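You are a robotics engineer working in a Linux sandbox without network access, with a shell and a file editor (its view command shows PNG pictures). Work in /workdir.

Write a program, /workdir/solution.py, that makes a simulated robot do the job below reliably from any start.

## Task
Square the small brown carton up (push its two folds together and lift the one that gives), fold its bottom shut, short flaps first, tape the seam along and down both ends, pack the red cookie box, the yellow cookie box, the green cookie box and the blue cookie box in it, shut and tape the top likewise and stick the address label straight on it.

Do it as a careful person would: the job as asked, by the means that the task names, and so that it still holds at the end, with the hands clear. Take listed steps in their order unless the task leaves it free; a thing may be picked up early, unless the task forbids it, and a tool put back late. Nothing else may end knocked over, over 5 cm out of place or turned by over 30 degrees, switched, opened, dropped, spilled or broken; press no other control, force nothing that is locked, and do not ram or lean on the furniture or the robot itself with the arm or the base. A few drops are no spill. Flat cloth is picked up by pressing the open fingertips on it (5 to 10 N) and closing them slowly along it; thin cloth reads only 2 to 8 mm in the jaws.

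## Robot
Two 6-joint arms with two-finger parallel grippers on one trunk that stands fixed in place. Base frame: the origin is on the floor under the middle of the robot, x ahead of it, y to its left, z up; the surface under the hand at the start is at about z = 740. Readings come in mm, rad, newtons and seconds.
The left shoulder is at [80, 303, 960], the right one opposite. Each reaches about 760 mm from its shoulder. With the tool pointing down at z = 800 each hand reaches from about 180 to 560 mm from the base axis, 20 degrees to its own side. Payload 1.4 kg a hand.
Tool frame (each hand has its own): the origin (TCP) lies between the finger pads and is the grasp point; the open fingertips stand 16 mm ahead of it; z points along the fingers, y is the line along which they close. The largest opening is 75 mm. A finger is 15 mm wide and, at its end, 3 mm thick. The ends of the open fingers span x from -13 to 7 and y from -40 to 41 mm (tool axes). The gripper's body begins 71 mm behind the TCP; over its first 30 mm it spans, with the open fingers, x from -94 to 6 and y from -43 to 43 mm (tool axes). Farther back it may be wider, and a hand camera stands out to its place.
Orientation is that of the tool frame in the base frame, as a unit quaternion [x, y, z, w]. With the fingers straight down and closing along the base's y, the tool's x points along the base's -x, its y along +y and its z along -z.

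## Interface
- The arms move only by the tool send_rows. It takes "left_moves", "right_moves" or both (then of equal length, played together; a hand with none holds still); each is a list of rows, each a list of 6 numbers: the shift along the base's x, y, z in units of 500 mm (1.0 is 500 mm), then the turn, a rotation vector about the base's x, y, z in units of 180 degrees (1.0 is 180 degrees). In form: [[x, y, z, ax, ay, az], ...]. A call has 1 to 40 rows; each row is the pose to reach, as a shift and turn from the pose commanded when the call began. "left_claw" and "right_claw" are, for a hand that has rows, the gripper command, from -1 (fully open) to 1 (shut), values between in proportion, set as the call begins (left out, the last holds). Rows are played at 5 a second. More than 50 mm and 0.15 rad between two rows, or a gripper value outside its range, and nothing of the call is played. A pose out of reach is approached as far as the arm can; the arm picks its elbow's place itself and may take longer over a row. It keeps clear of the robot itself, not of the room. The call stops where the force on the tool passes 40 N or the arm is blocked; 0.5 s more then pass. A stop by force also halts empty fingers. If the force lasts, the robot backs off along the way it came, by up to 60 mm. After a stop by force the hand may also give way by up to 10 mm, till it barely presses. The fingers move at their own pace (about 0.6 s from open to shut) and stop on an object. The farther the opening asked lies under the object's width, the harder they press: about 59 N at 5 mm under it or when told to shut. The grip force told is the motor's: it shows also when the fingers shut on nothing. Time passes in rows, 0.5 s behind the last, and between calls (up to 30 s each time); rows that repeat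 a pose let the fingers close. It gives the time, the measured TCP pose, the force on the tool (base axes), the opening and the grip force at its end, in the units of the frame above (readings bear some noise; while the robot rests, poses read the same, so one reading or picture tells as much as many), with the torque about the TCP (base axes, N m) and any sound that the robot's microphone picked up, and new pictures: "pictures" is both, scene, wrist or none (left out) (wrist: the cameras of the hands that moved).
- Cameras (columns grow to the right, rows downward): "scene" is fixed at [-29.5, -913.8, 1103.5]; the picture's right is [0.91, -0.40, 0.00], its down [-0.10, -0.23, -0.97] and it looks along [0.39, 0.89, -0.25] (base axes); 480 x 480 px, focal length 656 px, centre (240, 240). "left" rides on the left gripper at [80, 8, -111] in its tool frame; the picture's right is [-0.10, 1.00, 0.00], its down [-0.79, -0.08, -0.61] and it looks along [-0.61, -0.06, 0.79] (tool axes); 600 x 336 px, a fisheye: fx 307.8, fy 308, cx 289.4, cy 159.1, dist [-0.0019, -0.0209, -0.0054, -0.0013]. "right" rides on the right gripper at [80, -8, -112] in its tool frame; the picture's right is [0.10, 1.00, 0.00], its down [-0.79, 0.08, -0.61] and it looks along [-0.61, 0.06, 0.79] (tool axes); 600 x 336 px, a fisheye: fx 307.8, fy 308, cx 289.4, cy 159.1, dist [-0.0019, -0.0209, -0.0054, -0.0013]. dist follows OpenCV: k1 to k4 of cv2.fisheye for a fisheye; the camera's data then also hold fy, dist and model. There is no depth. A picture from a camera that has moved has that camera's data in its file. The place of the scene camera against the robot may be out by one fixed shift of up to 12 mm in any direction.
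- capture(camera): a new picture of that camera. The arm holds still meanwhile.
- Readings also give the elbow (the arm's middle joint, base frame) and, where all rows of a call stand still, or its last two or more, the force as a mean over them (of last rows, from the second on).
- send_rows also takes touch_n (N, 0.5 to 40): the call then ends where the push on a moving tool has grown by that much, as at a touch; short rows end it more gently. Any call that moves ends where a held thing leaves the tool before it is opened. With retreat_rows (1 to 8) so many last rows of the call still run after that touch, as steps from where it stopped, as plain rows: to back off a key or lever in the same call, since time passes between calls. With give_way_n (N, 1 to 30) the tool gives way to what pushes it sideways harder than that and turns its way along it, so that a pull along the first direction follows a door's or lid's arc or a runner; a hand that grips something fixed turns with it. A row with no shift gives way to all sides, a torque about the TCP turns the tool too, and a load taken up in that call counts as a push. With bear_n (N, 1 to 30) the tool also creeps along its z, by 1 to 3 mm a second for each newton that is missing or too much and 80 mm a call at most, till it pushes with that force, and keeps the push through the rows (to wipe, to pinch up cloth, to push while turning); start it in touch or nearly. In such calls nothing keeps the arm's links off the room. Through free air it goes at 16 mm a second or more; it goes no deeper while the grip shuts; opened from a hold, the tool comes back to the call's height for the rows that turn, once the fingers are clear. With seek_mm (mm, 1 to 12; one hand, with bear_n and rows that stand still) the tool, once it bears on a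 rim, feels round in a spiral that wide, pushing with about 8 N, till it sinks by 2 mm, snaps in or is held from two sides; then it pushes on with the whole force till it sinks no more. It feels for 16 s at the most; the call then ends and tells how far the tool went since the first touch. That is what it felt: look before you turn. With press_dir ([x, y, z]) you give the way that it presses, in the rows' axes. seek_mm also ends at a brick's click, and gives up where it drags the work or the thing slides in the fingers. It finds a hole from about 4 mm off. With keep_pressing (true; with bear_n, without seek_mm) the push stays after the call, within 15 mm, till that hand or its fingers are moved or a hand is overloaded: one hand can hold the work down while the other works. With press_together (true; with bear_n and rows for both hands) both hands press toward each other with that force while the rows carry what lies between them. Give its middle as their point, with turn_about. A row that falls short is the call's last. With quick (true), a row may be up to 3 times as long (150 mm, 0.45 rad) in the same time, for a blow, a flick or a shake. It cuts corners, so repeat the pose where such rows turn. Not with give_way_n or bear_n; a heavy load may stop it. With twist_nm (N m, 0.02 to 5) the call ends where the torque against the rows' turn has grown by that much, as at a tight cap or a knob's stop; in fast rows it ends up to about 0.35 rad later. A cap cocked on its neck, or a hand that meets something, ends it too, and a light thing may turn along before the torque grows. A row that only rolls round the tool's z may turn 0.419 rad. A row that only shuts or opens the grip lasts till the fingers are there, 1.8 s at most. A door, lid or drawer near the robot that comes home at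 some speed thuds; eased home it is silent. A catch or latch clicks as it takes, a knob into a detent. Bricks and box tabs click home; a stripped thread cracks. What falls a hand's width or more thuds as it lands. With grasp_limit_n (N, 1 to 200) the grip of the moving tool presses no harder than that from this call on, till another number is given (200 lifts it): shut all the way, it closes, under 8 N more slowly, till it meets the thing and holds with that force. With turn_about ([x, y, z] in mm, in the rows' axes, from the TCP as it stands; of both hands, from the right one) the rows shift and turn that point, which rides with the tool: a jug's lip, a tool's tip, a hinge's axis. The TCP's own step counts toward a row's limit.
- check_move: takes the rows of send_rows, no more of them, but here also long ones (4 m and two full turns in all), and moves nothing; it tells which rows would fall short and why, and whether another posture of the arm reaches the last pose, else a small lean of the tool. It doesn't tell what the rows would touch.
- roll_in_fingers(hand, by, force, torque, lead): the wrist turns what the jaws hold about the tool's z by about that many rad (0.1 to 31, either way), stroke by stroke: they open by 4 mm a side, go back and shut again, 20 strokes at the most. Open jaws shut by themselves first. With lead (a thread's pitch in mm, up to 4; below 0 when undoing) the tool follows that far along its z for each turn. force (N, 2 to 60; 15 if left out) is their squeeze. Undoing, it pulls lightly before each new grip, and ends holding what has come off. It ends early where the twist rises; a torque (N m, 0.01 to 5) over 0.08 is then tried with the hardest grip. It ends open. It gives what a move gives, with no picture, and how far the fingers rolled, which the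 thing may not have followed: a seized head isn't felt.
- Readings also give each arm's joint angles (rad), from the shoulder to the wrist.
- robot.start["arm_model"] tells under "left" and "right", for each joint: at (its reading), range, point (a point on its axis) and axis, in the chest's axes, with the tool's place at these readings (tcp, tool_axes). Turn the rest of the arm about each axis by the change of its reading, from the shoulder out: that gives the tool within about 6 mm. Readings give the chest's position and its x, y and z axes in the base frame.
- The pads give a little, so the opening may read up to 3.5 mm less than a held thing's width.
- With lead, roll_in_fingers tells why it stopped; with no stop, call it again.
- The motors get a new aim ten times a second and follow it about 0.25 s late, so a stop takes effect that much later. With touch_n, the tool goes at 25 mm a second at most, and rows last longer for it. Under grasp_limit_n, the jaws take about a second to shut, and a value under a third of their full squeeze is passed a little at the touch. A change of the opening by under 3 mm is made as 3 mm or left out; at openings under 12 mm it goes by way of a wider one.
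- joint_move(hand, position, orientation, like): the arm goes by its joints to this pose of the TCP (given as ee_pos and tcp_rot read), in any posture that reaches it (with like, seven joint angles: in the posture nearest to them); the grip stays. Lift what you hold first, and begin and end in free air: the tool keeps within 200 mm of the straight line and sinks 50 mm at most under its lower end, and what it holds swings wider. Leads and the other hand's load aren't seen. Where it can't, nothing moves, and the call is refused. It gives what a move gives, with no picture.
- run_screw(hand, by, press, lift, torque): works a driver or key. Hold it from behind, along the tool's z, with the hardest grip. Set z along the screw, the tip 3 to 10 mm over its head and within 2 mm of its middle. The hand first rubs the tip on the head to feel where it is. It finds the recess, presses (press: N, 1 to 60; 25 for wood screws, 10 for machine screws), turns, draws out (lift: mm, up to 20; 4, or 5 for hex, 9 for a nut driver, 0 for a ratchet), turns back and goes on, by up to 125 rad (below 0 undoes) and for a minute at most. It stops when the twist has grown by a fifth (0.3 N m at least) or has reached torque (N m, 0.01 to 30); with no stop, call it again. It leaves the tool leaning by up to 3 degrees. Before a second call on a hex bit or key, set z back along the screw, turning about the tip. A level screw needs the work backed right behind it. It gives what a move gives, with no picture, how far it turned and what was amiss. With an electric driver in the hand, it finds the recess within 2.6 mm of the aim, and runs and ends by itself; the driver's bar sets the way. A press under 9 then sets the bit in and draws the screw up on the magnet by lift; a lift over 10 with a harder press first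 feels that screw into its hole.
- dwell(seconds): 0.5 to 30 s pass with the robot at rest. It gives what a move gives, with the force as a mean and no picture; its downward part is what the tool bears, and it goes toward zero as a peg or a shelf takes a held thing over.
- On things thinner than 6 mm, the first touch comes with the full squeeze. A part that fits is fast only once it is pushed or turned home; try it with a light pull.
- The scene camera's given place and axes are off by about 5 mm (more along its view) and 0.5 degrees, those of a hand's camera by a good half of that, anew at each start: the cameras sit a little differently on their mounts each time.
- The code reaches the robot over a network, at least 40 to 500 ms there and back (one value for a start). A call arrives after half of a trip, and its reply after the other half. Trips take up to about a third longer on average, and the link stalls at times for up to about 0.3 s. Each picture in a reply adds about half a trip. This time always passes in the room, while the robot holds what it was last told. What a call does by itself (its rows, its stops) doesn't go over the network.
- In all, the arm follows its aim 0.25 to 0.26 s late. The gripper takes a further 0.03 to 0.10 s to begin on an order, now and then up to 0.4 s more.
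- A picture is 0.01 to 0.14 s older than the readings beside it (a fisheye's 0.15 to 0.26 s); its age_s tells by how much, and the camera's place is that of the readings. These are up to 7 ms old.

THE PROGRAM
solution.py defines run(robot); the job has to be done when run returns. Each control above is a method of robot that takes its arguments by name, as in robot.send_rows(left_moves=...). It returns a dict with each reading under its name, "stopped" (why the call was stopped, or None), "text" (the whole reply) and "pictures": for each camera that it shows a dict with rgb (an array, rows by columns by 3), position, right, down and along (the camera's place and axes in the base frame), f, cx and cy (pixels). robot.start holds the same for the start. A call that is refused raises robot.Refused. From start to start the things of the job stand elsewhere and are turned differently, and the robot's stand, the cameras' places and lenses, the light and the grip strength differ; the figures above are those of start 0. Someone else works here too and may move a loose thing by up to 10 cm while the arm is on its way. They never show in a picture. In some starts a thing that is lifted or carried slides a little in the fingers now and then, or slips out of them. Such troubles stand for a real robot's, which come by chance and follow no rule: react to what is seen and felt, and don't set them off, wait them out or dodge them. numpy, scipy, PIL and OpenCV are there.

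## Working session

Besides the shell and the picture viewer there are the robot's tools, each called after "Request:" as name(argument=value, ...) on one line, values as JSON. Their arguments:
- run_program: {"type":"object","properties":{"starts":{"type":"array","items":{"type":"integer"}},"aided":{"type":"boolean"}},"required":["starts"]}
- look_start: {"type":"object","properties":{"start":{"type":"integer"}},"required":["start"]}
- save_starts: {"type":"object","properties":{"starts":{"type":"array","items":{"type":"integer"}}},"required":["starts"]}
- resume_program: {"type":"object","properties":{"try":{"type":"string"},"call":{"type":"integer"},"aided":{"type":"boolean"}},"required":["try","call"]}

Start 0 reads:
t: 0.0
left_ee_pos: [328.4, 352.2, 1005.2]
left_tcp_rot: [0.007, 1.0, -0.002, 0.0]
left_ft_force: [-0.6, 0.5, -0.2]
left_torque: [-0.02, 0.01, -0.02]
left_opening: 75.0
left_grasp_force: 0.0
left_joint angles: [-0.166, 0.175, 0.0, 1.536, 1.433, 1.566, -0.18]
left_elbow: [125.0, 311.0, 1220.1]
right_ee_pos: [267.7, -31.2, 956.3]
right_tcp_rot: [-0.002, 1.0, -0.003, -0.006]
right_ft_force: [-1.3, 0.2, 0.4]
right_torque: [-0.01, 0.01, 0.02]
right_opening: 75.0
right_grasp_force: 0.0
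right_joint angles: [0.815, 0.386, 0.0, 1.457, 1.311, 1.566, 0.812]
right_elbow: [141.8, -213.0, 1204.9]
chest position: [-0.1, -0.0, 959.9]
chest axes: [[1.0, -0.0003, 0.0], [0.0003, 1.0, 0.0], [0.0, 0.0, 1.0]]
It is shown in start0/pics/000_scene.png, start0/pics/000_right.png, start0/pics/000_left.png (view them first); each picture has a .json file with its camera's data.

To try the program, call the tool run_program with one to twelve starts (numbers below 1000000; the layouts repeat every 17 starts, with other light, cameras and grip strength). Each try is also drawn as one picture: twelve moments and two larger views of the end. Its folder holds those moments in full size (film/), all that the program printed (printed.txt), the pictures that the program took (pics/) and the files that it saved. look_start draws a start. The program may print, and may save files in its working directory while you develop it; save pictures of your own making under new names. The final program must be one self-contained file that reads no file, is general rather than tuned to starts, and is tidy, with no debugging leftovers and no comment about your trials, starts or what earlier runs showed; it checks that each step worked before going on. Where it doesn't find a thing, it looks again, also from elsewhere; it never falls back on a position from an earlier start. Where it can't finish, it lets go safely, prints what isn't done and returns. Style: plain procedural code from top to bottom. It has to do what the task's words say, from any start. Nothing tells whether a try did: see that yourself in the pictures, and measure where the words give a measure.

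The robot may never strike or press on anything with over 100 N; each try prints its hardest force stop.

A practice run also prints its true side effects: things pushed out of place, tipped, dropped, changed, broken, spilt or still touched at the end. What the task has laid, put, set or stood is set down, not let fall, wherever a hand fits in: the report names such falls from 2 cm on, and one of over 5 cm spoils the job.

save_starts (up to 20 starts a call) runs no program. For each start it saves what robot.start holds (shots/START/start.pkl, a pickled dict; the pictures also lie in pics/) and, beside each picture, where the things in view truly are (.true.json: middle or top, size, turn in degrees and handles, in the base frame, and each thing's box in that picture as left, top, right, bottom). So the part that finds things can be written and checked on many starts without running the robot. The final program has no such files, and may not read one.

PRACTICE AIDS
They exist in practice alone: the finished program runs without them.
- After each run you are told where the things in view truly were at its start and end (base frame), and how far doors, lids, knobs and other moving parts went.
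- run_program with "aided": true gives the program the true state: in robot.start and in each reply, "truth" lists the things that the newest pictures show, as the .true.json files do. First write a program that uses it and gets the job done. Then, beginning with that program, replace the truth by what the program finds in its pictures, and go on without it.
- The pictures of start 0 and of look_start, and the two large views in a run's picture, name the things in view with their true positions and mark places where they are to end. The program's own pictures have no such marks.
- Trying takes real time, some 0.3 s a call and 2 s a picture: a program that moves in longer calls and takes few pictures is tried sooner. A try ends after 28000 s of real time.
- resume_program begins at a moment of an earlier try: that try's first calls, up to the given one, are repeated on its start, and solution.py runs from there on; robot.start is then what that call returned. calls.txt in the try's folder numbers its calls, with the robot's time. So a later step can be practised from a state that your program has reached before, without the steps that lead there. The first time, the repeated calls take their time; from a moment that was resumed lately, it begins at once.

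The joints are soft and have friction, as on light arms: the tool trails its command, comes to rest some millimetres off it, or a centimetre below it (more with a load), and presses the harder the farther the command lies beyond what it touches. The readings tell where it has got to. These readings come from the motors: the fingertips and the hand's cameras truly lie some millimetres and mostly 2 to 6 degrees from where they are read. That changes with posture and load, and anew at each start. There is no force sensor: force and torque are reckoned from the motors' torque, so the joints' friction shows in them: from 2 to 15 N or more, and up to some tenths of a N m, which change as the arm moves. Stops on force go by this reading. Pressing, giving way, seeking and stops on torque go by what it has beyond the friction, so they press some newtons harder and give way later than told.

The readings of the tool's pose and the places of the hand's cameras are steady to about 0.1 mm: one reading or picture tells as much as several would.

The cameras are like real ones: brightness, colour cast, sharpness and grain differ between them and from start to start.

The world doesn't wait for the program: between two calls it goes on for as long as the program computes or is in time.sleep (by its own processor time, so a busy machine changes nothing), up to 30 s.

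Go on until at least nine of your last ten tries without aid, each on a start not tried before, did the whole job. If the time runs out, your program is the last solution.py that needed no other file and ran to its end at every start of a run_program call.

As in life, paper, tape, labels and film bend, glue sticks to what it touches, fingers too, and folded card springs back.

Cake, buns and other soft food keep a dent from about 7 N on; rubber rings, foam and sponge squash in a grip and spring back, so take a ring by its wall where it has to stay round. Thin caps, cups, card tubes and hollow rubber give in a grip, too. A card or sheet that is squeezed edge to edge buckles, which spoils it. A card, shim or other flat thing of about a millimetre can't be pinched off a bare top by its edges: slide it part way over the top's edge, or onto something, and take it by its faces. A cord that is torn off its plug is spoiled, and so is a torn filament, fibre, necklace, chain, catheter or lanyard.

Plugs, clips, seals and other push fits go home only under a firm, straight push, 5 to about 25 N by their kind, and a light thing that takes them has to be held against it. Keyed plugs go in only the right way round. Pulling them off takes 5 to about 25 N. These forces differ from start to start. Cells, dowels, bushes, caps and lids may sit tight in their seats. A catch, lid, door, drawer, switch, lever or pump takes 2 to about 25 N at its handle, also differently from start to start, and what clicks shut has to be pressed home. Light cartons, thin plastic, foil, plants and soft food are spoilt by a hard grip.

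```bash
cd /workdir; ls -laR . | head -50; for f in start0/pics/*.json; do echo $f; cat $f; echo; done; nproc; free -g; python3 -V
```

```text
.:
total 16
drwxr-xr-x  4 agent agent 4096 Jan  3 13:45 .
drwxr-xr-x 22 root  root  4096 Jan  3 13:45 ..
drwxr-xr-x  2 agent agent 4096 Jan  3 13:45 pics
drwxr-xr-x  3 agent agent 4096 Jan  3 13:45 start0

./pics:
total 8
drwxr-xr-x 2 agent agent 4096 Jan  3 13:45 .
drwxr-xr-x 4 agent agent 4096 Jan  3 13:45 ..

./start0:
total 12
drwxr-xr-x 3 agent agent 4096 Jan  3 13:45 .
drwxr-xr-x 4 agent agent 4096 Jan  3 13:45 ..
drwxr-xr-x 2 agent agent 4096 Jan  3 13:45 pics

./start0/pics:
total 848
drwxr-xr-x 2 agent agent   4096 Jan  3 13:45 .
drwxr-xr-x 3 agent agent   4096 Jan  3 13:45 ..
-rw-r--r-- 1 agent agent    276 Jan  1  1970 000_left.json
-rw-r--r-- 1 agent agent 295166 Jan  1  1970 000_left.png
-rw-r--r-- 1 agent agent    272 Jan  1  1970 000_right.json
-rw-r--r-- 1 agent agent 247183 Jan  1  1970 000_right.png
-rw-r--r-- 1 agent agent    196 Jan  1  1970 000_scene.json
-rw-r--r-- 1 agent agent 295965 Jan  1  1970 000_scene.png
start0/pics/000_left.json
{"position": [248.4, 362.4, 1117.0], "right": [0.1119, 0.9937, -0.0053], "down": [0.7864, -0.0853, 0.6118], "along": [0.6075, -0.0727, -0.791], "f": 307.8, "cx": 289.4, "cy": 159.1, "fy": 308.0, "dist": [-0.0019, -0.0209, -0.0054, -0.0013], "model": "fisheye", "age_s": 0.193}
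start0/pics/000_right.json
{"position": [188.7, -38.2, 1068.7], "right": [-0.1003, 0.995, -0.0043], "down": [0.7956, 0.0828, 0.6001], "along": [0.5974, 0.0567, -0.8], "f": 307.8, "cx": 289.4, "cy": 159.1, "fy": 308.0, "dist": [-0.0019, -0.0209, -0.0054, -0.0013], "model": "fisheye", "age_s": 0.204}
start0/pics/000_scene.json
{"position": [-29.5, -913.8, 1103.5], "right": [0.9147, -0.4041, 0.0], "down": [-0.1004, -0.2273, -0.9686], "along": [0.3914, 0.886, -0.2485], "f": 656.1, "cx": 240.0, "cy": 240.0, "age_s": 0.097}
2
               total        used        free      shared  buff/cache   available
Mem:               3           0           3           0           0           3
Swap:              0           0           0
Python 3.13.15
```

View /workdir/start0/pics/000_scene.png

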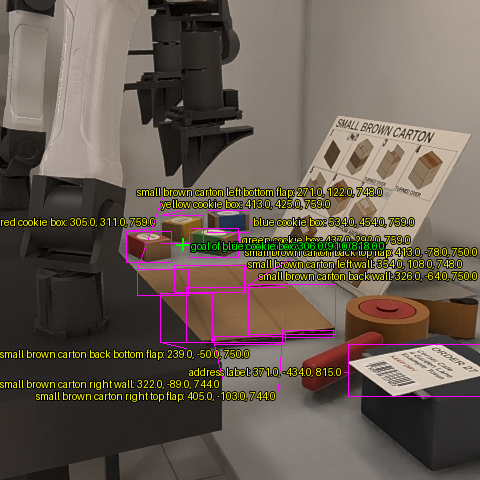

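View /workdir/start0/pics/000_right.png

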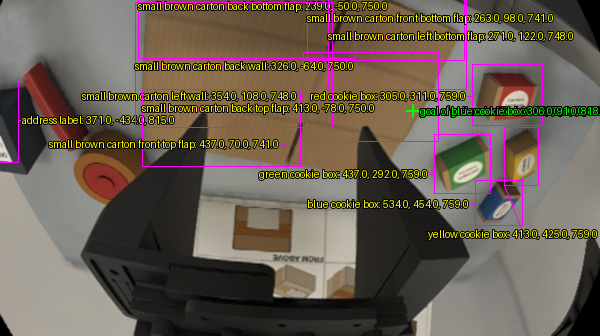

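View /workdir/start0/pics/000_left.png

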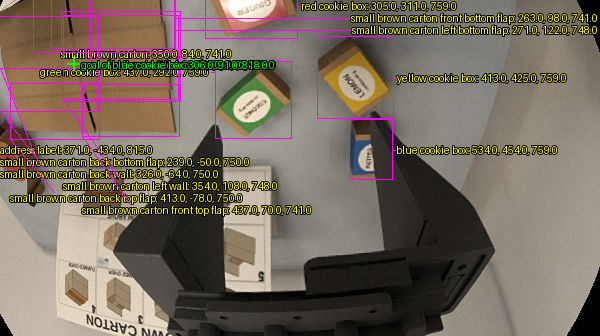

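Request:
save_starts(starts=[0,1,2,3,4,5,6,7,8,9,10,11,12,13,14,15,16])

```text
shots/0: start.pkl, pics/000_scene.true.json, pics/000_right.true.json, pics/000_left.true.json
shots/1: start.pkl, pics/000_scene.true.json, pics/000_right.true.json, pics/000_left.true.json
shots/2: start.pkl, pics/000_scene.true.json, pics/000_right.true.json, pics/000_left.true.json
shots/3: start.pkl, pics/000_scene.true.json, pics/000_right.true.json, pics/000_left.true.json
shots/4: start.pkl, pics/000_scene.true.json, pics/000_right.true.json, pics/000_left.true.json
shots/5: start.pkl, pics/000_scene.true.json, pics/000_right.true.json, pics/000_left.true.json
shots/6: start.pkl, pics/000_scene.true.json, pics/000_right.true.json, pics/000_left.true.json
shots/7: start.pkl, pics/000_scene.true.json, pics/000_right.true.json, pics/000_left.true.json
shots/8: start.pkl, pics/000_scene.true.json, pics/000_right.true.json, pics/000_left.true.json
shots/9: start.pkl, pics/000_scene.true.json, pics/000_right.true.json, pics/000_left.true.json
shots/10: start.pkl, pics/000_scene.true.json, pics/000_right.true.json, pics/000_left.true.json
shots/11: start.pkl, pics/000_scene.true.json, pics/000_right.true.json, pics/000_left.true.json
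shots/12: start.pkl, pics/000_scene.true.json, pics/000_right.true.json, pics/000_left.true.json
shots/13: start.pkl, pics/000_scene.true.json, pics/000_right.true.json, pics/000_left.true.json
shots/14: start.pkl, pics/000_scene.true.json, pics/000_right.true.json, pics/000_left.true.json
shots/15: start.pkl, pics/000_scene.true.json, pics/000_right.true.json, pics/000_left.true.json
shots/16: start.pkl, pics/000_scene.true.json, pics/000_right.true.json, pics/000_left.true.json
```

Request:
look_start(start=1)

```text
t: 0.0
left_ee_pos: [282.1, 274.6, 1023.5]
left_tcp_rot: [0.0, 1.0, -0.004, 0.001]
left_ft_force: [-0.5, 0.0, 0.7]
left_torque: [0.02, -0.02, 0.0]
left_opening: 74.9
left_grasp_force: 0.0
left_joint angles: [0.089, -0.009, 0.0, 1.662, 1.487, 1.564, 0.091]
left_elbow: [78.1, 298.0, 1224.1]
right_ee_pos: [271.7, -25.4, 955.7]
right_tcp_rot: [-0.003, 1.0, -0.001, 0.003]
right_ft_force: [-0.2, -0.3, 0.3]
right_torque: [0.0, -0.03, -0.01]
right_opening: 74.9
right_grasp_force: 0.1
right_joint angles: [0.824, 0.401, 0.0, 1.436, 1.302, 1.576, 0.819]
right_elbow: [144.1, -210.0, 1202.9]
chest position: [-0.1, 0.1, 959.9]
chest axes: [[1.0, -0.0003, 0.0], [0.0003, 1.0, 0.0], [0.0, 0.0, 1.0]]
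pictures: runs/002_start1/pics/000_scene.png, runs/002_start1/pics/000_right.png, runs/002_start1/pics/000_left.png
```

```bash
cd /workdir; ls shots/0 shots/0/pics; python3 -c "
import json
for c in ['scene','right','left']:
    d=json.load(open(f'shots/0/pics/000_{c}.true.json'))
    print(c)
    if isinstance(d,list):
        for t in d: print('  ',json.dumps(t))
    else: print(json.dumps(d,indent=0))
"; python3 -c "
import pickle,numpy as np
s=pickle.load(open('shots/0/start.pkl','rb'))
for k,v in s.items():
    if k=='pictures':
        for c,p in v.items(): print(c,{a:(b if a!='rgb' else b.shape) for a,b in p.items()})
    else: print(k,v)
"; pip list 2>/dev/null
```

```text
shots/0:
pics
start.pkl

shots/0/pics:
000_left.json
000_left.png
000_left.true.json
000_right.json
000_right.png
000_right.true.json
000_scene.json
000_scene.png
000_scene.true.json
scene
{
"time_s": 0.0,
"things": [
{
"name": "small brown carton",
"centre": [
350.0,
84.0,
741.0
],
"size": [
200.0,
100.0,
3.0
],
"yaw": -99.0,
"tilt": 0,
"foot_top_z": [
740.0,
743.0
]
},
{
"name": "red cookie box",
"centre": [
305.0,
311.0,
759.0
],
"size": [
84.0,
54.0,
38.0
],
"yaw": -77.0,
"tilt": 0,
"foot_top_z": [
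740.0,
778.0
],
"box": [
126,
231,
171,
262
]
},
{
"name": "small brown carton inside",
"top": [
306.0,
91.0,
818.0
],
"size": [
188.0,
138.0
],
"yaw": -99.0
},
{
"name": "yellow cookie box",
"centre": [
413.0,
425.0,
759.0
],
"size": [
84.0,
54.0,
38.0
],
"yaw": -144.0,
"tilt": 0,
"foot_top_z": [
740.0,
778.0
],
"box": [
161,
215,
203,
243
]
},
{
"name": "green cookie box",
"centre": [
437.0,
292.0,
759.0
],
"size": [
84.0,
54.0,
38.0
],
"yaw": -54.0,
"tilt": 0,
"foot_top_z": [
740.0,
778.0
],
"box": [
189,
228,
238,
257
]
},
{
"name": "blue cookie box",
"centre": [
534.0,
454.0,
759.0
],
"size": [
84.0,
54.0,
38.0
],
"yaw": 179.0,
"tilt": 0,
"foot_top_z": [
740.0,
778.0
],
"box": [
207,
210,
249,
232
]
},
{
"name": "address label",
"centre": [
371.0,
-434.0,
815.0
],
"size": [
76.0,
114.0,
0.0
],
"yaw": -90.0,
"tilt": 0,
"foot_top_z": [
814.0,
816.0
],
"box": [
348,
344,
480,
396
]
},
{
"name": "small brown carton back bottom flap",
"centre": [
239.0,
-50.0,
750.0
],
"handles": [
[
205.0,
-77.0,
750.0
]
],
"moves": "turns",
"axis": [
-0.16,
-0.99,
0.0
],
"pivot": [
277.0,
-56.0,
750.0
],
"now": 0.0,
"shut_open": [
90.0,
0.0
],
"box": [
160,
293,
212,
342
]
},
{
"name": "small brown carton back wall",
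"centre": [
326.0,
-64.0,
750.0
],
"moves": "turns",
"axis": [
-0.99,
0.16,
0.0
],
"pivot": [
310.0,
-163.0,
748.0
],
"now": 178.0,
"shut_open": [
90.0,
0.0
],
"box": [
186,
287,
285,
342
]
},
{
"name": "small brown carton right wall",
"centre": [
322.0,
-89.0,
744.0
],
"moves": "turns",
"axis": [
-0.99,
0.16,
0.0
],
"pivot": [
334.0,
-15.0,
743.0
],
"now": 2.0,
"shut_open": [
90.0,
0.0
],
"box": [
214,
336,
282,
344
]
},
{
"name": "small brown carton front bottom flap",
"centre": [
263.0,
98.0,
741.0
],
"handles": [
[
239.0,
134.0,
741.0
]
],
"moves": "turns",
"axis": [
0.16,
0.99,
0.0
],
"pivot": [
301.0,
92.0,
741.0
],
"now": 0.0,
"shut_open": [
90.0,
0.0
]
},
{
"name": "small brown carton left bottom flap",
"centre": [
271.0,
122.0,
748.0
],
"handles": [
[
237.0,
103.0,
748.0
]
],
"moves": "turns",
"axis": [
-0.16,
-0.99,
0.03
],
"pivot": [
308.0,
116.0,
748.0
],
"now": 0.0,
"shut_open": [
90.0,
0.0
],
"box": [
137,
269,
188,
295
]
},
{
"name": "small brown carton left wall",
"centre": [
354.0,
108.0,
748.0
],
"moves": "turns",
"axis": [
-0.99,
0.16,
0.0
],
"pivot": [
342.0,
34.0,
749.0
],
"now": 2.0,
"shut_open": [
90.0,
0.0
],
"box": [
174,
265,
244,
292
]
},
{
"name": "small brown carton back top flap",
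"centre": [
413.0,
-78.0,
750.0
],
"handles": [
[
442.0,
-83.0,
750.0
]
],
"moves": "turns",
"axis": [
0.16,
0.99,
0.0
],
"pivot": [
375.0,
-72.0,
750.0
],
"now": 0.0,
"shut_open": [
90.0,
0.0
],
"box": [
248,
284,
335,
334
]
},
{
"name": "small brown carton right top flap",
"centre": [
405.0,
-103.0,
744.0
],
"handles": [
[
435.0,
-107.0,
744.0
]
],
"moves": "turns",
"axis": [
-0.16,
-0.99,
0.03
],
"pivot": [
368.0,
-97.0,
744.0
],
"now": -0.0,
"shut_open": [
90.0,
0.0
],
"box": [
282,
330,
333,
337
]
},
{
"name": "small brown carton front top flap",
"centre": [
437.0,
70.0,
741.0
],
"handles": [
[
466.0,
65.0,
741.0
]
],
"moves": "turns",
"axis": [
-0.16,
-0.99,
0.0
],
"pivot": [
399.0,
76.0,
741.0
],
"now": 0.0,
"shut_open": [
90.0,
0.0
]
}
]
}
right
{
"time_s": 0.0,
"things": [
{
"name": "small brown carton",
"centre": [
350.0,
84.0,
741.0
],
"size": [
200.0,
100.0,
3.0
],
"yaw": -99.0,
"tilt": 0,
"foot_top_z": [
740.0,
743.0
]
},
{
"name": "red cookie box",
"centre": [
305.0,
311.0,
759.0
],
"size": [
84.0,
54.0,
38.0
],
"yaw": -77.0,
"tilt": 0,
"foot_top_z": [
740.0,
778.0
],
"box": [
472,
64,
542,
125
]
},
{
"name": "small brown carton inside",
"top": [
306.0,
91.0,
818.0
],
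"size": [
188.0,
138.0
],
"yaw": -99.0
},
{
"name": "yellow cookie box",
"centre": [
413.0,
425.0,
759.0
],
"size": [
84.0,
54.0,
38.0
],
"yaw": -144.0,
"tilt": 0,
"foot_top_z": [
740.0,
778.0
],
"box": [
504,
127,
538,
185
]
},
{
"name": "green cookie box",
"centre": [
437.0,
292.0,
759.0
],
"size": [
84.0,
54.0,
38.0
],
"yaw": -54.0,
"tilt": 0,
"foot_top_z": [
740.0,
778.0
],
"box": [
434,
134,
490,
193
]
},
{
"name": "blue cookie box",
"centre": [
534.0,
454.0,
759.0
],
"size": [
84.0,
54.0,
38.0
],
"yaw": 179.0,
"tilt": 0,
"foot_top_z": [
740.0,
778.0
],
"box": [
475,
180,
522,
225
]
},
{
"name": "address label",
"centre": [
371.0,
-434.0,
815.0
],
"size": [
76.0,
114.0,
0.0
],
"yaw": -90.0,
"tilt": 0,
"foot_top_z": [
814.0,
816.0
],
"box": [
-39,
81,
18,
162
]
},
{
"name": "small brown carton back bottom flap",
"centre": [
239.0,
-50.0,
750.0
],
"handles": [
[
205.0,
-77.0,
750.0
]
],
"moves": "turns",
"axis": [
-0.16,
-0.99,
0.0
],
"pivot": [
277.0,
-56.0,
750.0
],
"now": 0.0,
"shut_open": [
90.0,
0.0
],
"box": [
138,
-65,
355,
58
]
},
{
"name": "small brown carton back wall",
"centre": [
326.0,
-64.0,
750.0
],
"moves": "turns",
"axis": [
-0.99,
0.16,
0.0
],
"pivot": [
310.0,
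-163.0,
748.0
],
"now": 178.0,
"shut_open": [
90.0,
0.0
],
"box": [
135,
2,
332,
127
]
},
{
"name": "small brown carton right wall",
"centre": [
322.0,
-89.0,
744.0
],
"moves": "turns",
"axis": [
-0.99,
0.16,
0.0
],
"pivot": [
334.0,
-15.0,
743.0
],
"now": 2.0,
"shut_open": [
90.0,
0.0
]
},
{
"name": "small brown carton front bottom flap",
"centre": [
263.0,
98.0,
741.0
],
"handles": [
[
239.0,
134.0,
741.0
]
],
"moves": "turns",
"axis": [
0.16,
0.99,
0.0
],
"pivot": [
301.0,
92.0,
741.0
],
"now": 0.0,
"shut_open": [
90.0,
0.0
],
"box": [
307,
-29,
464,
60
]
},
{
"name": "small brown carton left bottom flap",
"centre": [
271.0,
122.0,
748.0
],
"handles": [
[
237.0,
103.0,
748.0
]
],
"moves": "turns",
"axis": [
-0.16,
-0.99,
0.03
],
"pivot": [
308.0,
116.0,
748.0
],
"now": 0.0,
"shut_open": [
90.0,
0.0
],
"box": [
328,
-12,
466,
89
]
},
{
"name": "small brown carton left wall",
"centre": [
354.0,
108.0,
748.0
],
"moves": "turns",
"axis": [
-0.99,
0.16,
0.0
],
"pivot": [
342.0,
34.0,
749.0
],
"now": 2.0,
"shut_open": [
90.0,
0.0
],
"box": [
303,
52,
438,
141
]
},
{
"name": "small brown carton back top flap",
"centre": [
413.0,
-78.0,
750.0
],
"handles": [
[
442.0,
-83.0,
750.0
]
],
"moves": "turns",
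"axis": [
0.16,
0.99,
0.0
],
"pivot": [
375.0,
-72.0,
750.0
],
"now": 0.0,
"shut_open": [
90.0,
0.0
],
"box": [
142,
89,
300,
166
]
},
{
"name": "small brown carton right top flap",
"centre": [
405.0,
-103.0,
744.0
],
"handles": [
[
435.0,
-107.0,
744.0
]
],
"moves": "turns",
"axis": [
-0.16,
-0.99,
0.03
],
"pivot": [
368.0,
-97.0,
744.0
],
"now": -0.0,
"shut_open": [
90.0,
0.0
]
},
{
"name": "small brown carton front top flap",
"centre": [
437.0,
70.0,
741.0
],
"handles": [
[
466.0,
65.0,
741.0
]
],
"moves": "turns",
"axis": [
-0.16,
-0.99,
0.0
],
"pivot": [
399.0,
76.0,
741.0
],
"now": 0.0,
"shut_open": [
90.0,
0.0
],
"box": [
285,
121,
305,
163
]
}
]
}
left
{
"time_s": 0.0,
"things": [
{
"name": "small brown carton",
"centre": [
350.0,
84.0,
741.0
],
"size": [
200.0,
100.0,
3.0
],
"yaw": -99.0,
"tilt": 0,
"foot_top_z": [
740.0,
743.0
],
"box": [
61,
11,
180,
101
]
},
{
"name": "red cookie box",
"centre": [
305.0,
311.0,
759.0
],
"size": [
84.0,
54.0,
38.0
],
"yaw": -77.0,
"tilt": 0,
"foot_top_z": [
740.0,
778.0
],
"box": [
205,
-34,
297,
38
]
},
{
"name": "small brown carton inside",
"top": [
306.0,
91.0,
818.0
],
"size": [
188.0,
138.0
],
"yaw": -99.0
},
{
"name": "yellow cookie box",
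"centre": [
413.0,
425.0,
759.0
],
"size": [
84.0,
54.0,
38.0
],
"yaw": -144.0,
"tilt": 0,
"foot_top_z": [
740.0,
778.0
],
"box": [
317,
36,
393,
118
]
},
{
"name": "green cookie box",
"centre": [
437.0,
292.0,
759.0
],
"size": [
84.0,
54.0,
38.0
],
"yaw": -54.0,
"tilt": 0,
"foot_top_z": [
740.0,
778.0
],
"box": [
215,
61,
291,
138
]
},
{
"name": "blue cookie box",
"centre": [
534.0,
454.0,
759.0
],
"size": [
84.0,
54.0,
38.0
],
"yaw": 179.0,
"tilt": 0,
"foot_top_z": [
740.0,
778.0
],
"box": [
349,
119,
392,
179
]
},
{
"name": "address label",
"centre": [
371.0,
-434.0,
815.0
],
"size": [
76.0,
114.0,
0.0
],
"yaw": -90.0,
"tilt": 0,
"foot_top_z": [
814.0,
816.0
],
"box": [
-39,
136,
-29,
158
]
},
{
"name": "small brown carton back bottom flap",
"centre": [
239.0,
-50.0,
750.0
],
"handles": [
[
205.0,
-77.0,
750.0
]
],
"moves": "turns",
"axis": [
-0.16,
-0.99,
0.0
],
"pivot": [
277.0,
-56.0,
750.0
],
"now": 0.0,
"shut_open": [
90.0,
0.0
],
"box": [
-19,
-34,
90,
68
]
},
{
"name": "small brown carton back wall",
"centre": [
326.0,
-64.0,
750.0
],
"moves": "turns",
"axis": [
-0.99,
0.16,
0.0
],
"pivot": [
310.0,
-163.0,
748.0
],
"now": 178.0,
"shut_open": [
90.0,
0.0
],
"box": [
-10,
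16,
98,
111
]
},
{
"name": "small brown carton right wall",
"centre": [
322.0,
-89.0,
744.0
],
"moves": "turns",
"axis": [
-0.99,
0.16,
0.0
],
"pivot": [
334.0,
-15.0,
743.0
],
"now": 2.0,
"shut_open": [
90.0,
0.0
]
},
{
"name": "small brown carton front bottom flap",
"centre": [
263.0,
98.0,
741.0
],
"handles": [
[
239.0,
134.0,
741.0
]
],
"moves": "turns",
"axis": [
0.16,
0.99,
0.0
],
"pivot": [
301.0,
92.0,
741.0
],
"now": 0.0,
"shut_open": [
90.0,
0.0
],
"box": [
33,
-48,
175,
52
]
},
{
"name": "small brown carton left bottom flap",
"centre": [
271.0,
122.0,
748.0
],
"handles": [
[
237.0,
103.0,
748.0
]
],
"moves": "turns",
"axis": [
-0.16,
-0.99,
0.03
],
"pivot": [
308.0,
116.0,
748.0
],
"now": 0.0,
"shut_open": [
90.0,
0.0
],
"box": [
51,
-42,
174,
48
]
},
{
"name": "small brown carton left wall",
"centre": [
354.0,
108.0,
748.0
],
"moves": "turns",
"axis": [
-0.99,
0.16,
0.0
],
"pivot": [
342.0,
34.0,
749.0
],
"now": 2.0,
"shut_open": [
90.0,
0.0
],
"box": [
63,
15,
178,
99
]
},
{
"name": "small brown carton back top flap",
"centre": [
413.0,
-78.0,
750.0
],
"handles": [
[
442.0,
-83.0,
750.0
]
],
"moves": "turns",
"axis": [
0.16,
0.99,
0.0
],
"pivot": [
375.0,
-72.0,
750.0
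],
"now": 0.0,
"shut_open": [
90.0,
0.0
],
"box": [
10,
83,
99,
139
]
},
{
"name": "small brown carton right top flap",
"centre": [
405.0,
-103.0,
744.0
],
"handles": [
[
435.0,
-107.0,
744.0
]
],
"moves": "turns",
"axis": [
-0.16,
-0.99,
0.03
],
"pivot": [
368.0,
-97.0,
744.0
],
"now": -0.0,
"shut_open": [
90.0,
0.0
]
},
{
"name": "small brown carton front top flap",
"centre": [
437.0,
70.0,
741.0
],
"handles": [
[
466.0,
65.0,
741.0
]
],
"moves": "turns",
"axis": [
-0.16,
-0.99,
0.0
],
"pivot": [
399.0,
76.0,
741.0
],
"now": 0.0,
"shut_open": [
90.0,
0.0
],
"box": [
82,
84,
179,
136
]
}
]
}
stopped None
text t: 0.0
left_ee_pos: [328.4, 352.2, 1005.2]
left_tcp_rot: [0.007, 1.0, -0.002, 0.0]
left_ft_force: [-0.6, 0.5, -0.2]
left_torque: [-0.02, 0.01, -0.02]
left_opening: 75.0
left_grasp_force: 0.0
left_joint angles: [-0.166, 0.175, 0.0, 1.536, 1.433, 1.566, -0.18]
left_elbow: [125.0, 311.0, 1220.1]
right_ee_pos: [267.7, -31.2, 956.3]
right_tcp_rot: [-0.002, 1.0, -0.003, -0.006]
right_ft_force: [-1.3, 0.2, 0.4]
right_torque: [-0.01, 0.01, 0.02]
right_opening: 75.0
right_grasp_force: 0.0
right_joint angles: [0.815, 0.386, 0.0, 1.457, 1.311, 1.566, 0.812]
right_elbow: [141.8, -213.0, 1204.9]
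chest position: [-0.1, -0.0, 959.9]
chest axes: [[1.0, -0.0003, 0.0], [0.0003, 1.0, 0.0], [0.0, 0.0, 1.0]]
t 0.0
left_ee_pos [328.4, 352.2, 1005.2]
left_tcp_rot [0.007, 1.0, -0.002, 0.0]
left_ft_force [-0.6, 0.5, -0.2]
left_torque [-0.02, 0.01, -0.02]
left_opening 75.0
left_grasp_force 0.0
left_joint angles [-0.166, 0.175, 0.0, 1.536, 1.433, 1.566, -0.18]
left_elbow [125.0, 311.0, 1220.1]
right_ee_pos [267.7, -31.2, 956.3]
right_tcp_rot [-0.002, 1.0, -0.003, -0.006]
right_ft_force [-1.3, 0.2, 0.4]
right_torque [-0.01, 0.01, 0.02]
right_opening 75.0
right_grasp_force 0.0
right_joint angles [0.815, 0.386, 0.0, 1.457, 1.311, 1.566, 0.812]
right_elbow [141.8, -213.0, 1204.9]
chest position [-0.1, -0.0, 959.9]
chest axes [[1.0, -0.0003, 0.0], [0.0003, 1.0, 0.0], [0.0, 0.0, 1.0]]
scene {'position': array([ -29.5, -913.8, 1103.5]), 'right': array([ 0.9147, -0.4041,  0.    ]), 'down': array([-0.1004, -0.2273, -0.9686]), 'along': array([ 0.3914,  0.886 , -0.2485]), 'f': 656.1, 'cx': 240.0, 'cy': 240.0, 'age_s': 0.097, 'rgb': (480, 480, 3)}
right {'position': array([ 188.7,  -38.2, 1068.7]), 'right': array([-0.1003,  0.995 , -0.0043]), 'down': array([0.7956, 0.0828, 0.6001]), 'along': array([ 0.5974,  0.0567, -0.8   ]), 'f': 307.8, 'cx': 289.4, 'cy': 159.1, 'fy': 308.0, 'dist': array([-0.0019, -0.0209, -0.0054, -0.0013]), 'model': 'fisheye', 'age_s': 0.204, 'rgb': (336, 600, 3)}
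left {'position': array([ 248.4,  362.4, 1117. ]), 'right': array([ 0.1119,  0.9937, -0.0053]), 'down': array([ 0.7864, -0.0853,  0.6118]), 'along': array([ 0.6075, -0.0727, -0.791 ]), 'f': 307.8, 'cx': 289.4, 'cy': 159.1, 'fy': 308.0, 'dist': array([-0.0019, -0.0209, -0.0054, -0.0013]), 'model': 'fisheye', 'age_s': 0.193, 'rgb': (336, 600, 3)}
arm_model {'left': {'at': [-0.1665, 0.17366, 0.0, 1.53624, 1.43204, 1.56539, -0.18029], 'range': [[-2.58309, 3.01942], [-1.53589, 2.05949], [0.0, 0.0], [0.03491, 3.05433], [-1.53589, 1.53589], [0.03491, 3.10669], [-2.05949, 2.05949]], 'point': [[60.0, 300.0, -40.9], [79.7, 303.3, 0.0], [79.7, 303.3, 0.0], [124.7, 310.8, 260.0], [372.2, 352.4, 285.5], [411.1, 359.0, 211.5], [372.2, 352.3, 176.2]], 'axis': [[0.0, 0.0, -1.0], [-0.1657, 0.9862, 0.0], [0.0, 0.0, 0.0], [-0.1657, 0.9862, 0.0], [-0.1657, 0.9862, 0.0], [0.9862, 0.1657, -0.0003], [-0.0006, 0.0053, 1.0]], 'slides': [False, False, False, False, False, False, False], 'tcp': [328.3, 352.2, 45.2], 'tool_axes': [[-0.9999, 0.0138, -0.0006], [0.0139, 0.9999, -0.0053], [0.0006, -0.0053, -1.0]]}, 'right': {'at': [0.81594, 0.38659, 0.0, 1.45805, 1.31004, 1.56539, 0.8121], 'range': [[-2.58309, 3.01942], [-1.53589, 2.05949], [0.0, 0.0], [0.03491, 3.05433], [-1.53589, 1.53589], [0.03491, 3.10669], [-2.05949, 2.05949]], 'point': [[60.0, -300.0, -40.9], [73.7, -285.4, 0.0], [73.7, -285.4, 0.0], [141.9, -212.9, 244.5], [314.6, -29.3, 236.0], [341.0, -1.3, 161.5], [313.5, -30.2, 126.7]], 'axis': [[0.0, 0.0, 1.0], [-0.7283, 0.6852, 0.0], [0.0, 0.0, 0.0], [-0.7283, 0.6852, 0.0], [-0.7283, 0.6852, 0.0], [-0.6851, -0.7283, 0.0132], [-0.013, -0.0059, -0.9999]], 'slides': [False, False, False, False, False, False, False], 'tcp': [267.8, -31.2, -3.7], 'tool_axes': [[-0.9999, -0.0037, 0.013], [-0.0038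, 1.0, -0.0058], [-0.013, -0.0059, -0.9999]]}}
```

```bash
cd /workdir; mkdir -p tools view; cat > tools/tr.py <<'E'
import json,sys
def load(s):
    T={}
    for c in ['scene','right','left']:
        for t in json.load(open(f'shots/{s}/pics/000_{c}.true.json'))['things']:
            T[t['name']]=t
    return T
if __name__=='__main__':
    import pickle
    for s in range(17):
        T=load(s)
        st=pickle.load(open(f'shots/{s}/start.pkl','rb'))
        o=f'{s:2d} '
        for n in ['small brown carton','red cookie box','yellow cookie box','green cookie box','blue cookie box','address label']:
            t=T.get(n)
            o+= (f"{n[:3]} {t['centre'][0]:.0f},{t['centre'][1]:.0f},{t['centre'][2]:.0f} y{t['yaw']:.0f} | " if t else n[:3]+' none | ')
        print(o, T['small brown carton']['size'],T['red cookie box']['size'], [n for n in T if 'carton' not in n and 'cookie' not in n], st['pictures']['scene']['position'])
E
python3 tools/tr.py
python3 -c "
from PIL import Image
im=Image.open('shots/0/pics/000_scene.png').resize((1200,1200),Image.LANCZOS); im.save('view/a.png')
a=Image.new('RGB',(1200,1344))
a.paste(Image.open('shots/0/pics/000_right.png').resize((1200,672),Image.LANCZOS),(0,0))
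a.paste(Image.open('shots/0/pics/000_left.png').resize((1200,672),Image.LANCZOS),(0,672))
a.save('view/b.png')
"
```

```text
 0 sma 350,84,741 y-99 | red 305,311,759 y-77 | yel 413,425,759 y-144 | gre 437,292,759 y-54 | blu 534,454,759 y179 | add 371,-434,815 y-90 |  [200.0, 100.0, 3.0] [84.0, 54.0, 38.0] ['address label'] [ -29.5 -913.8 1103.5]
 1 sma 412,87,741 y-90 | red 355,397,759 y170 | yel 361,302,759 y106 | gre 568,343,759 y70 | blu 588,241,759 y-162 | add 493,-393,815 y-90 |  [200.0, 100.0, 3.0] [84.0, 54.0, 38.0] ['address label', 'red tape gun'] [  20.7  236.4 2124.7]Traceback (most recent call last):
  File "/workdir/tools/tr.py", line 17, in <module>
    print(o, T['small brown carton']['size'],T['red cookie box']['size'], [n for n in T if 'carton' not in n and 'cookie' not in n], st['pictures']['scene']['position'])
             ~^^^^^^^^^^^^^^^^^^^^^^
KeyError: 'small brown carton'
```

View /workdir/view/a.png

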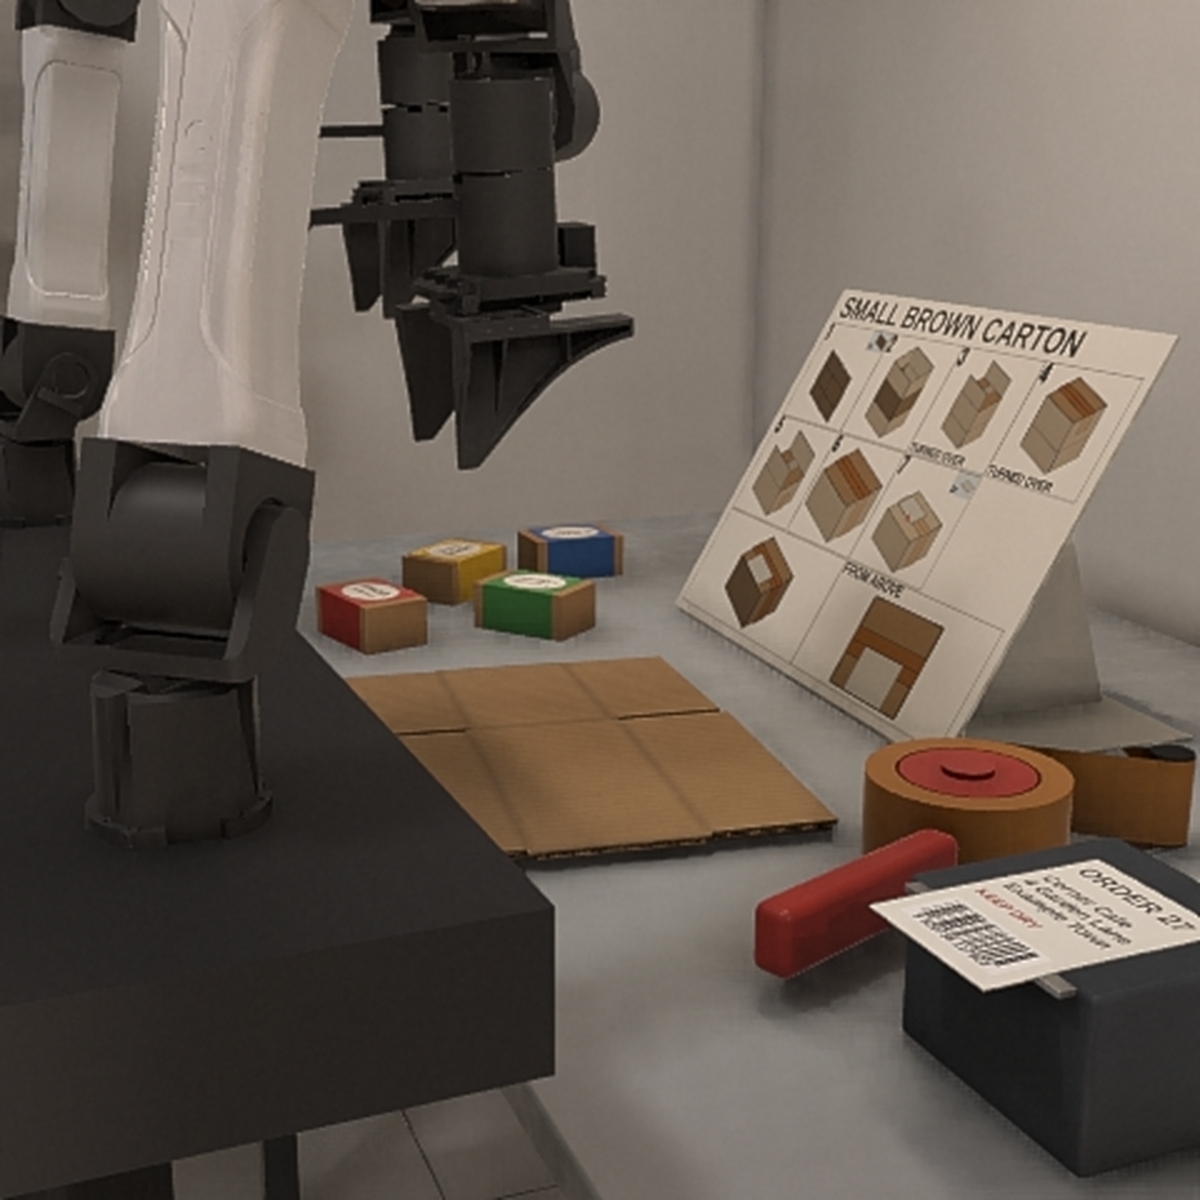

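View /workdir/view/b.png

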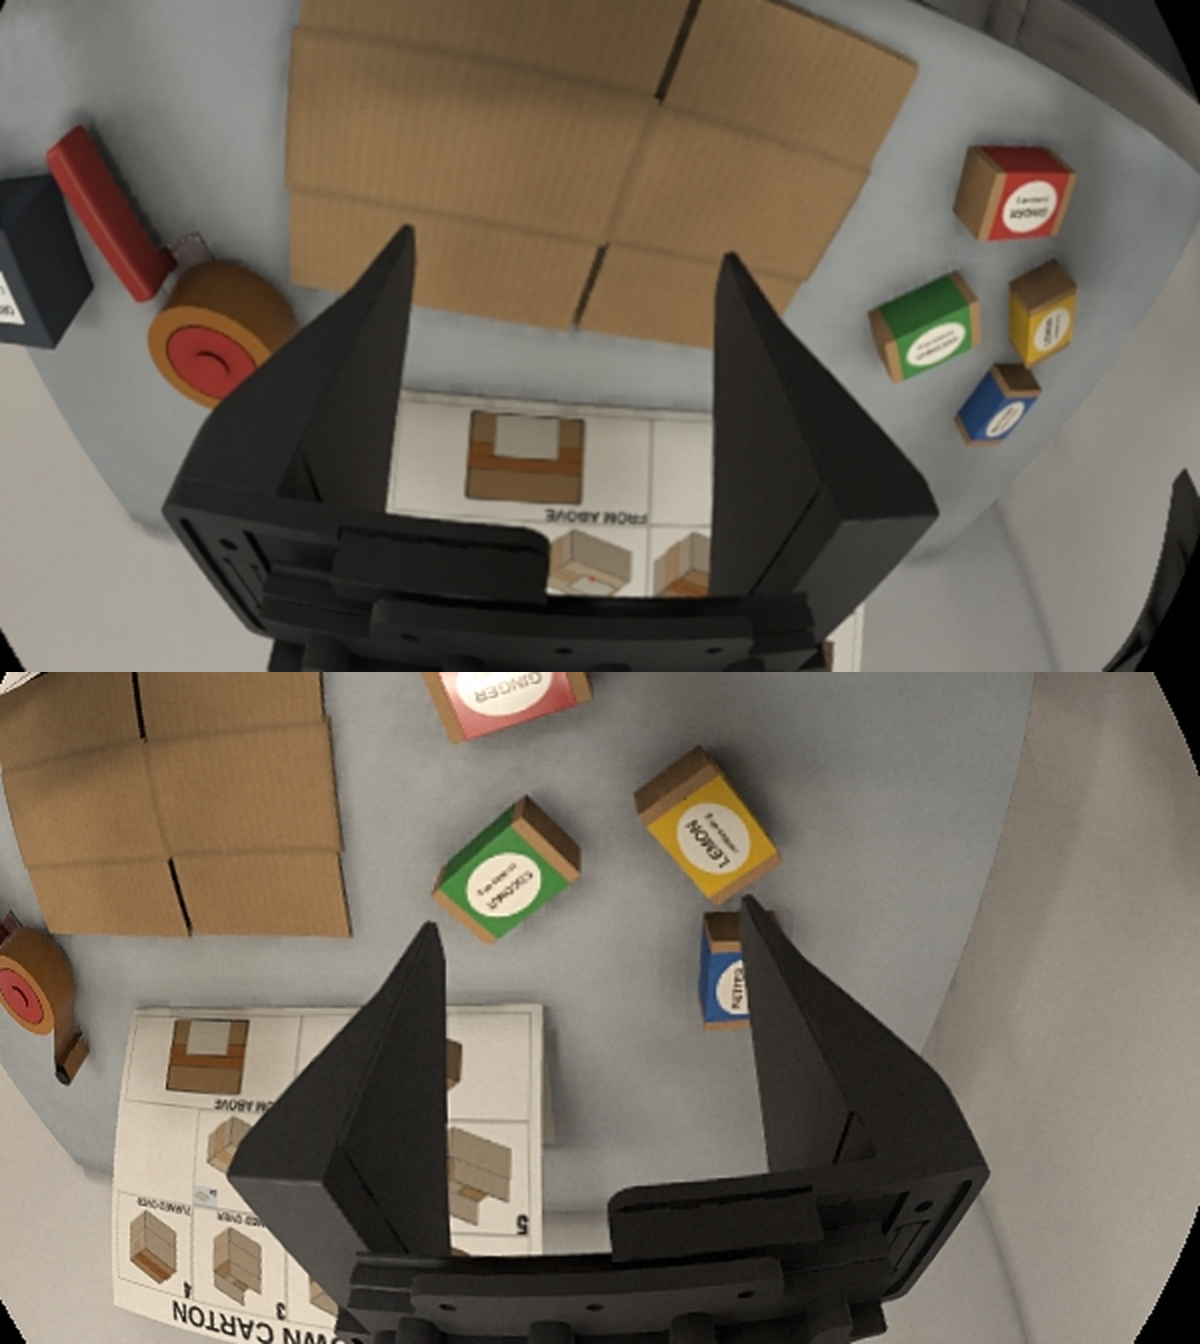

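```bash
cd /workdir; cat > tools/tr.py <<'E'
import json,sys
def load(s):
    T={}
    for c in ['scene','right','left']:
        for t in json.load(open(f'shots/{s}/pics/000_{c}.true.json'))['things']:
            T[t['name']]=t
    return T
if __name__=='__main__':
    import pickle
    names=set()
    for s in range(17):
        T=load(s)
        names|=set(T)
        st=pickle.load(open(f'shots/{s}/start.pkl','rb'))
        o=f'{s:2d} '
        for n in ['small brown carton','red cookie box','yellow cookie box','green cookie box','blue cookie box','address label','red tape gun']:
            t=T.get(n)
            o+= (f"{t['centre'][0]:.0f},{t['centre'][1]:.0f},{t['centre'][2]:.0f} y{t['yaw']:.0f}|" if t else ' none|')
        print(o, st['pictures']['scene']['position'].round(), round(st['pictures']['scene']['f']))
    print(names)
E
python3 tools/tr.py; python3 -c "
import sys; sys.path.insert(0,'tools')
from tr import *
T=load(1)
print(T['red tape gun'])
for s in range(17):
  T=load(s)
  print(s,[ (n,T[n]['size']) for n in T if 'size' in T[n] and ('yell' in n or 'gun' in n or 'inside' in n)], T.get('small brown carton back wall',{}).get('now'))
"
python3 -c "
from PIL import Image
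a=Image.new('RGB',(400*5,400*4))
for s in range(17):
    a.paste(Image.open(f'shots/{s}/pics/000_scene.png').resize((400,400),Image.LANCZOS),(400*(s%5),400*(s//5)))
a.save('view/a.png')
"
```

```text
 0 350,84,741 y-99|305,311,759 y-77|413,425,759 y-144|437,292,759 y-54|534,454,759 y179|371,-434,815 y-90| none| [ -30. -914. 1104.] 656
 1 412,87,741 y-90|355,397,759 y170|361,302,759 y106|568,343,759 y70|588,241,759 y-162|493,-393,815 y-90|418,-269,769 y10| [  21.  236. 2125.] 593
 2  none|-13,564,759 y147|354,467,759 y-42|190,652,759 y44|161,486,759 y8|701,141,815 y-42|501,62,769 y53| [ 152.   -5. 1792.] 335
 3 326,75,741 y-86|322,368,759 y-81|338,258,759 y-169|434,375,759 y-44|499,221,759 y-153|442,-398,815 y-86| none| [  72. -658. 1521.] 500
 4 456,30,741 y-101|437,376,759 y-102|543,223,759 y1|688,219,759 y95|632,-95,759 y-161|447,-472,815 y-91|425,-311,769 y6| [ 164. -544. 1671.] 439
 5 377,119,741 y-64|331,358,759 y132|512,396,759 y-14|354,485,759 y62|575,224,759 y159|606,-375,815 y-100|371,-275,769 y11| [  27.   99. 1806.] 416
 6 434,146,741 y-87|251,297,759 y-131|368,337,759 y-101|305,485,759 y66|510,350,759 y-75|523,-371,815 y-87|401,-223,769 y18| [ -231. -1622.  2224.] 659
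 7 285,96,741 y-95|230,405,759 y-48|247,292,759 y-172|467,402,759 y163|483,228,759 y123|501,-419,815 y-78|357,-254,769 y12| [-2.00e+00  3.01e+02  2.17e+03] 500
 8  none|408,445,759 y2|539,376,759 y101|653,314,759 y-131|600,201,759 y-85|549,-397,815 y-99|464,-268,769 y-1| [ 200.  550. 1706.] 448
 9 252,149,741 y-69|446,135,759 y-79|372,458,759 y85|231,376,759 y103|443,349,759 y-116|517,-407,815 y-87|422,-230,769 y8| [   9.   32. 1809.] 422
10 260,84,741 y-86|291,331,759 y-126|413,270,759 y12|478,423,759 y8|320,503,759 y-155|465,-407,815 y-97|339,-252,769 y4| [  73.  111. 1858.] 348
11 397,79,741 y-77|505,313,759 y-27|397,313,759 y-122|615,229,759 y-90|529,465,759 y-179|426,-418,815 y-104|476,-254,769 y0| [-291. -365. 1442.] 476
12  none|352,433,759 y-135|339,313,759 y-168|564,278,759 y126|532,473,759 y-77|574,-381,815 y-87|539,-241,769 y15| [ 213. -477. 1697.] 420
13 306,25,741 y-93|293,355,759 y-42|232,238,759 y28|424,297,759 y36|438,177,759 y68|369,-458,815 y-93|298,-331,769 y7| [  86.   25. 1809.] 393
14 303,102,741 y-80|392,401,759 y-68|355,281,759 y131|587,376,759 y-38|521,235,759 y35|485,-397,815 y-76| none| [  87. -716. 1496.] 492
15  none|353,408,759 y174|440,176,759 y9|467,403,759 y161|617,220,759 y152|573,-374,815 y-85|486,-257,769 y15| [ 237. -760. 1414.] 554
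16  none|495,415,759 y-148|644,333,759 y-137|387,268,759 y102|680,-14,759 y97|550,-449,815 y-94| none| [  34. -670. 1428.] 541
{'small brown carton front top flap', 'small brown carton back wall', 'small brown carton left bottom flap', 'small brown carton left wall', 'carton leaflet', 'small brown carton back bottom flap', 'small brown carton front bottom flap', 'red cookie box', 'small brown carton inside', 'yellow cookie box', 'green cookie box', 'small brown carton right top flap', 'address label', 'small brown carton', 'small brown carton right bottom flap', 'small brown carton right wall', 'small brown carton left top flap', 'red tape gun', 'blue cookie box', 'label feeder', 'small brown carton back top flap'}
{'name': 'red tape gun', 'centre': [418.0, -269.0, 769.0], 'size': [307.0, 125.0, 58.0], 'yaw': 10.0, 'tilt': 0, 'foot_top_z': [740.0, 798.0], 'handles': [[329.0, -301.0, 769.0]], 'box': [-13, 65, 72, 215]}
0 [('small brown carton inside', [188.0, 138.0]), ('yellow cookie box', [84.0, 54.0, 38.0])] 178.0
1 [('small brown carton inside', [188.0, 138.0]), ('yellow cookie box', [84.0, 54.0, 38.0]), ('red tape gun', [307.0, 125.0, 58.0])] 178.0
2 [('small brown carton inside', [188.0, 138.0]), ('yellow cookie box', [84.0, 54.0, 38.0]), ('red tape gun', [307.0, 125.0, 58.0])] 178.0
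3 [('small brown carton inside', [188.0, 138.0]), ('yellow cookie box', [84.0, 54.0, 38.0])] 178.0
4 [('small brown carton inside', [188.0, 138.0]), ('yellow cookie box', [84.0, 54.0, 38.0]), ('red tape gun', [307.0, 125.0, 58.0])] None
5 [('small brown carton inside', [188.0, 138.0]), ('yellow cookie box', [84.0, 54.0, 38.0]), ('red tape gun', [307.0, 125.0, 58.0])] 178.0
6 [('small brown carton inside', [188.0, 138.0]), ('yellow cookie box', [84.0, 54.0, 38.0]), ('red tape gun', [307.0, 125.0, 58.0])] 178.0
7 [('small brown carton inside', [188.0, 138.0]), ('yellow cookie box', [84.0, 54.0, 38.0]), ('red tape gun', [307.0, 125.0, 58.0])] 178.0
8 [('small brown carton inside', [188.0, 138.0]), ('yellow cookie box', [84.0, 54.0, 38.0]), ('red tape gun', [307.0, 125.0, 58.0])] 178.0
9 [('small brown carton inside', [188.0, 138.0]), ('yellow cookie box', [84.0, 54.0, 38.0]), ('red tape gun', [307.0, 125.0, 58.0])] 178.0
10 [('small brown carton inside', [188.0, 138.0]), ('yellow cookie box', [84.0, 54.0, 38.0]), ('red tape gun', [307.0, 125.0, 58.0])] 178.0
11 [('small brown carton inside', [188.0, 138.0]), ('yellow cookie box', [84.0, 54.0, 38.0]), ('red tape gun', [307.0, 125.0, 58.0])] None
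12 [('small brown carton inside', [188.0, 138.0]), ('yellow cookie box', [84.0, 54.0, 38.0]), ('red tape gun', [307.0, 125.0, 58.0])] 178.0
13 [('small brown carton inside', [188.0, 138.0]), ('yellow cookie box', [84.0, 54.0, 38.0]), ('red tape gun', [307.0, 125.0, 58.0])] 178.0
14 [('small brown carton inside', [188.0, 138.0]), ('yellow cookie box', [84.0, 54.0, 38.0])] 178.0
15 [('small brown carton inside', [188.0, 138.0]), ('yellow cookie box', [84.0, 54.0, 38.0]), ('red tape gun', [307.0, 125.0, 58.0])] 178.0
16 [('small brown carton inside', [188.0, 138.0]), ('yellow cookie box', [84.0, 54.0, 38.0])] 178.0
```

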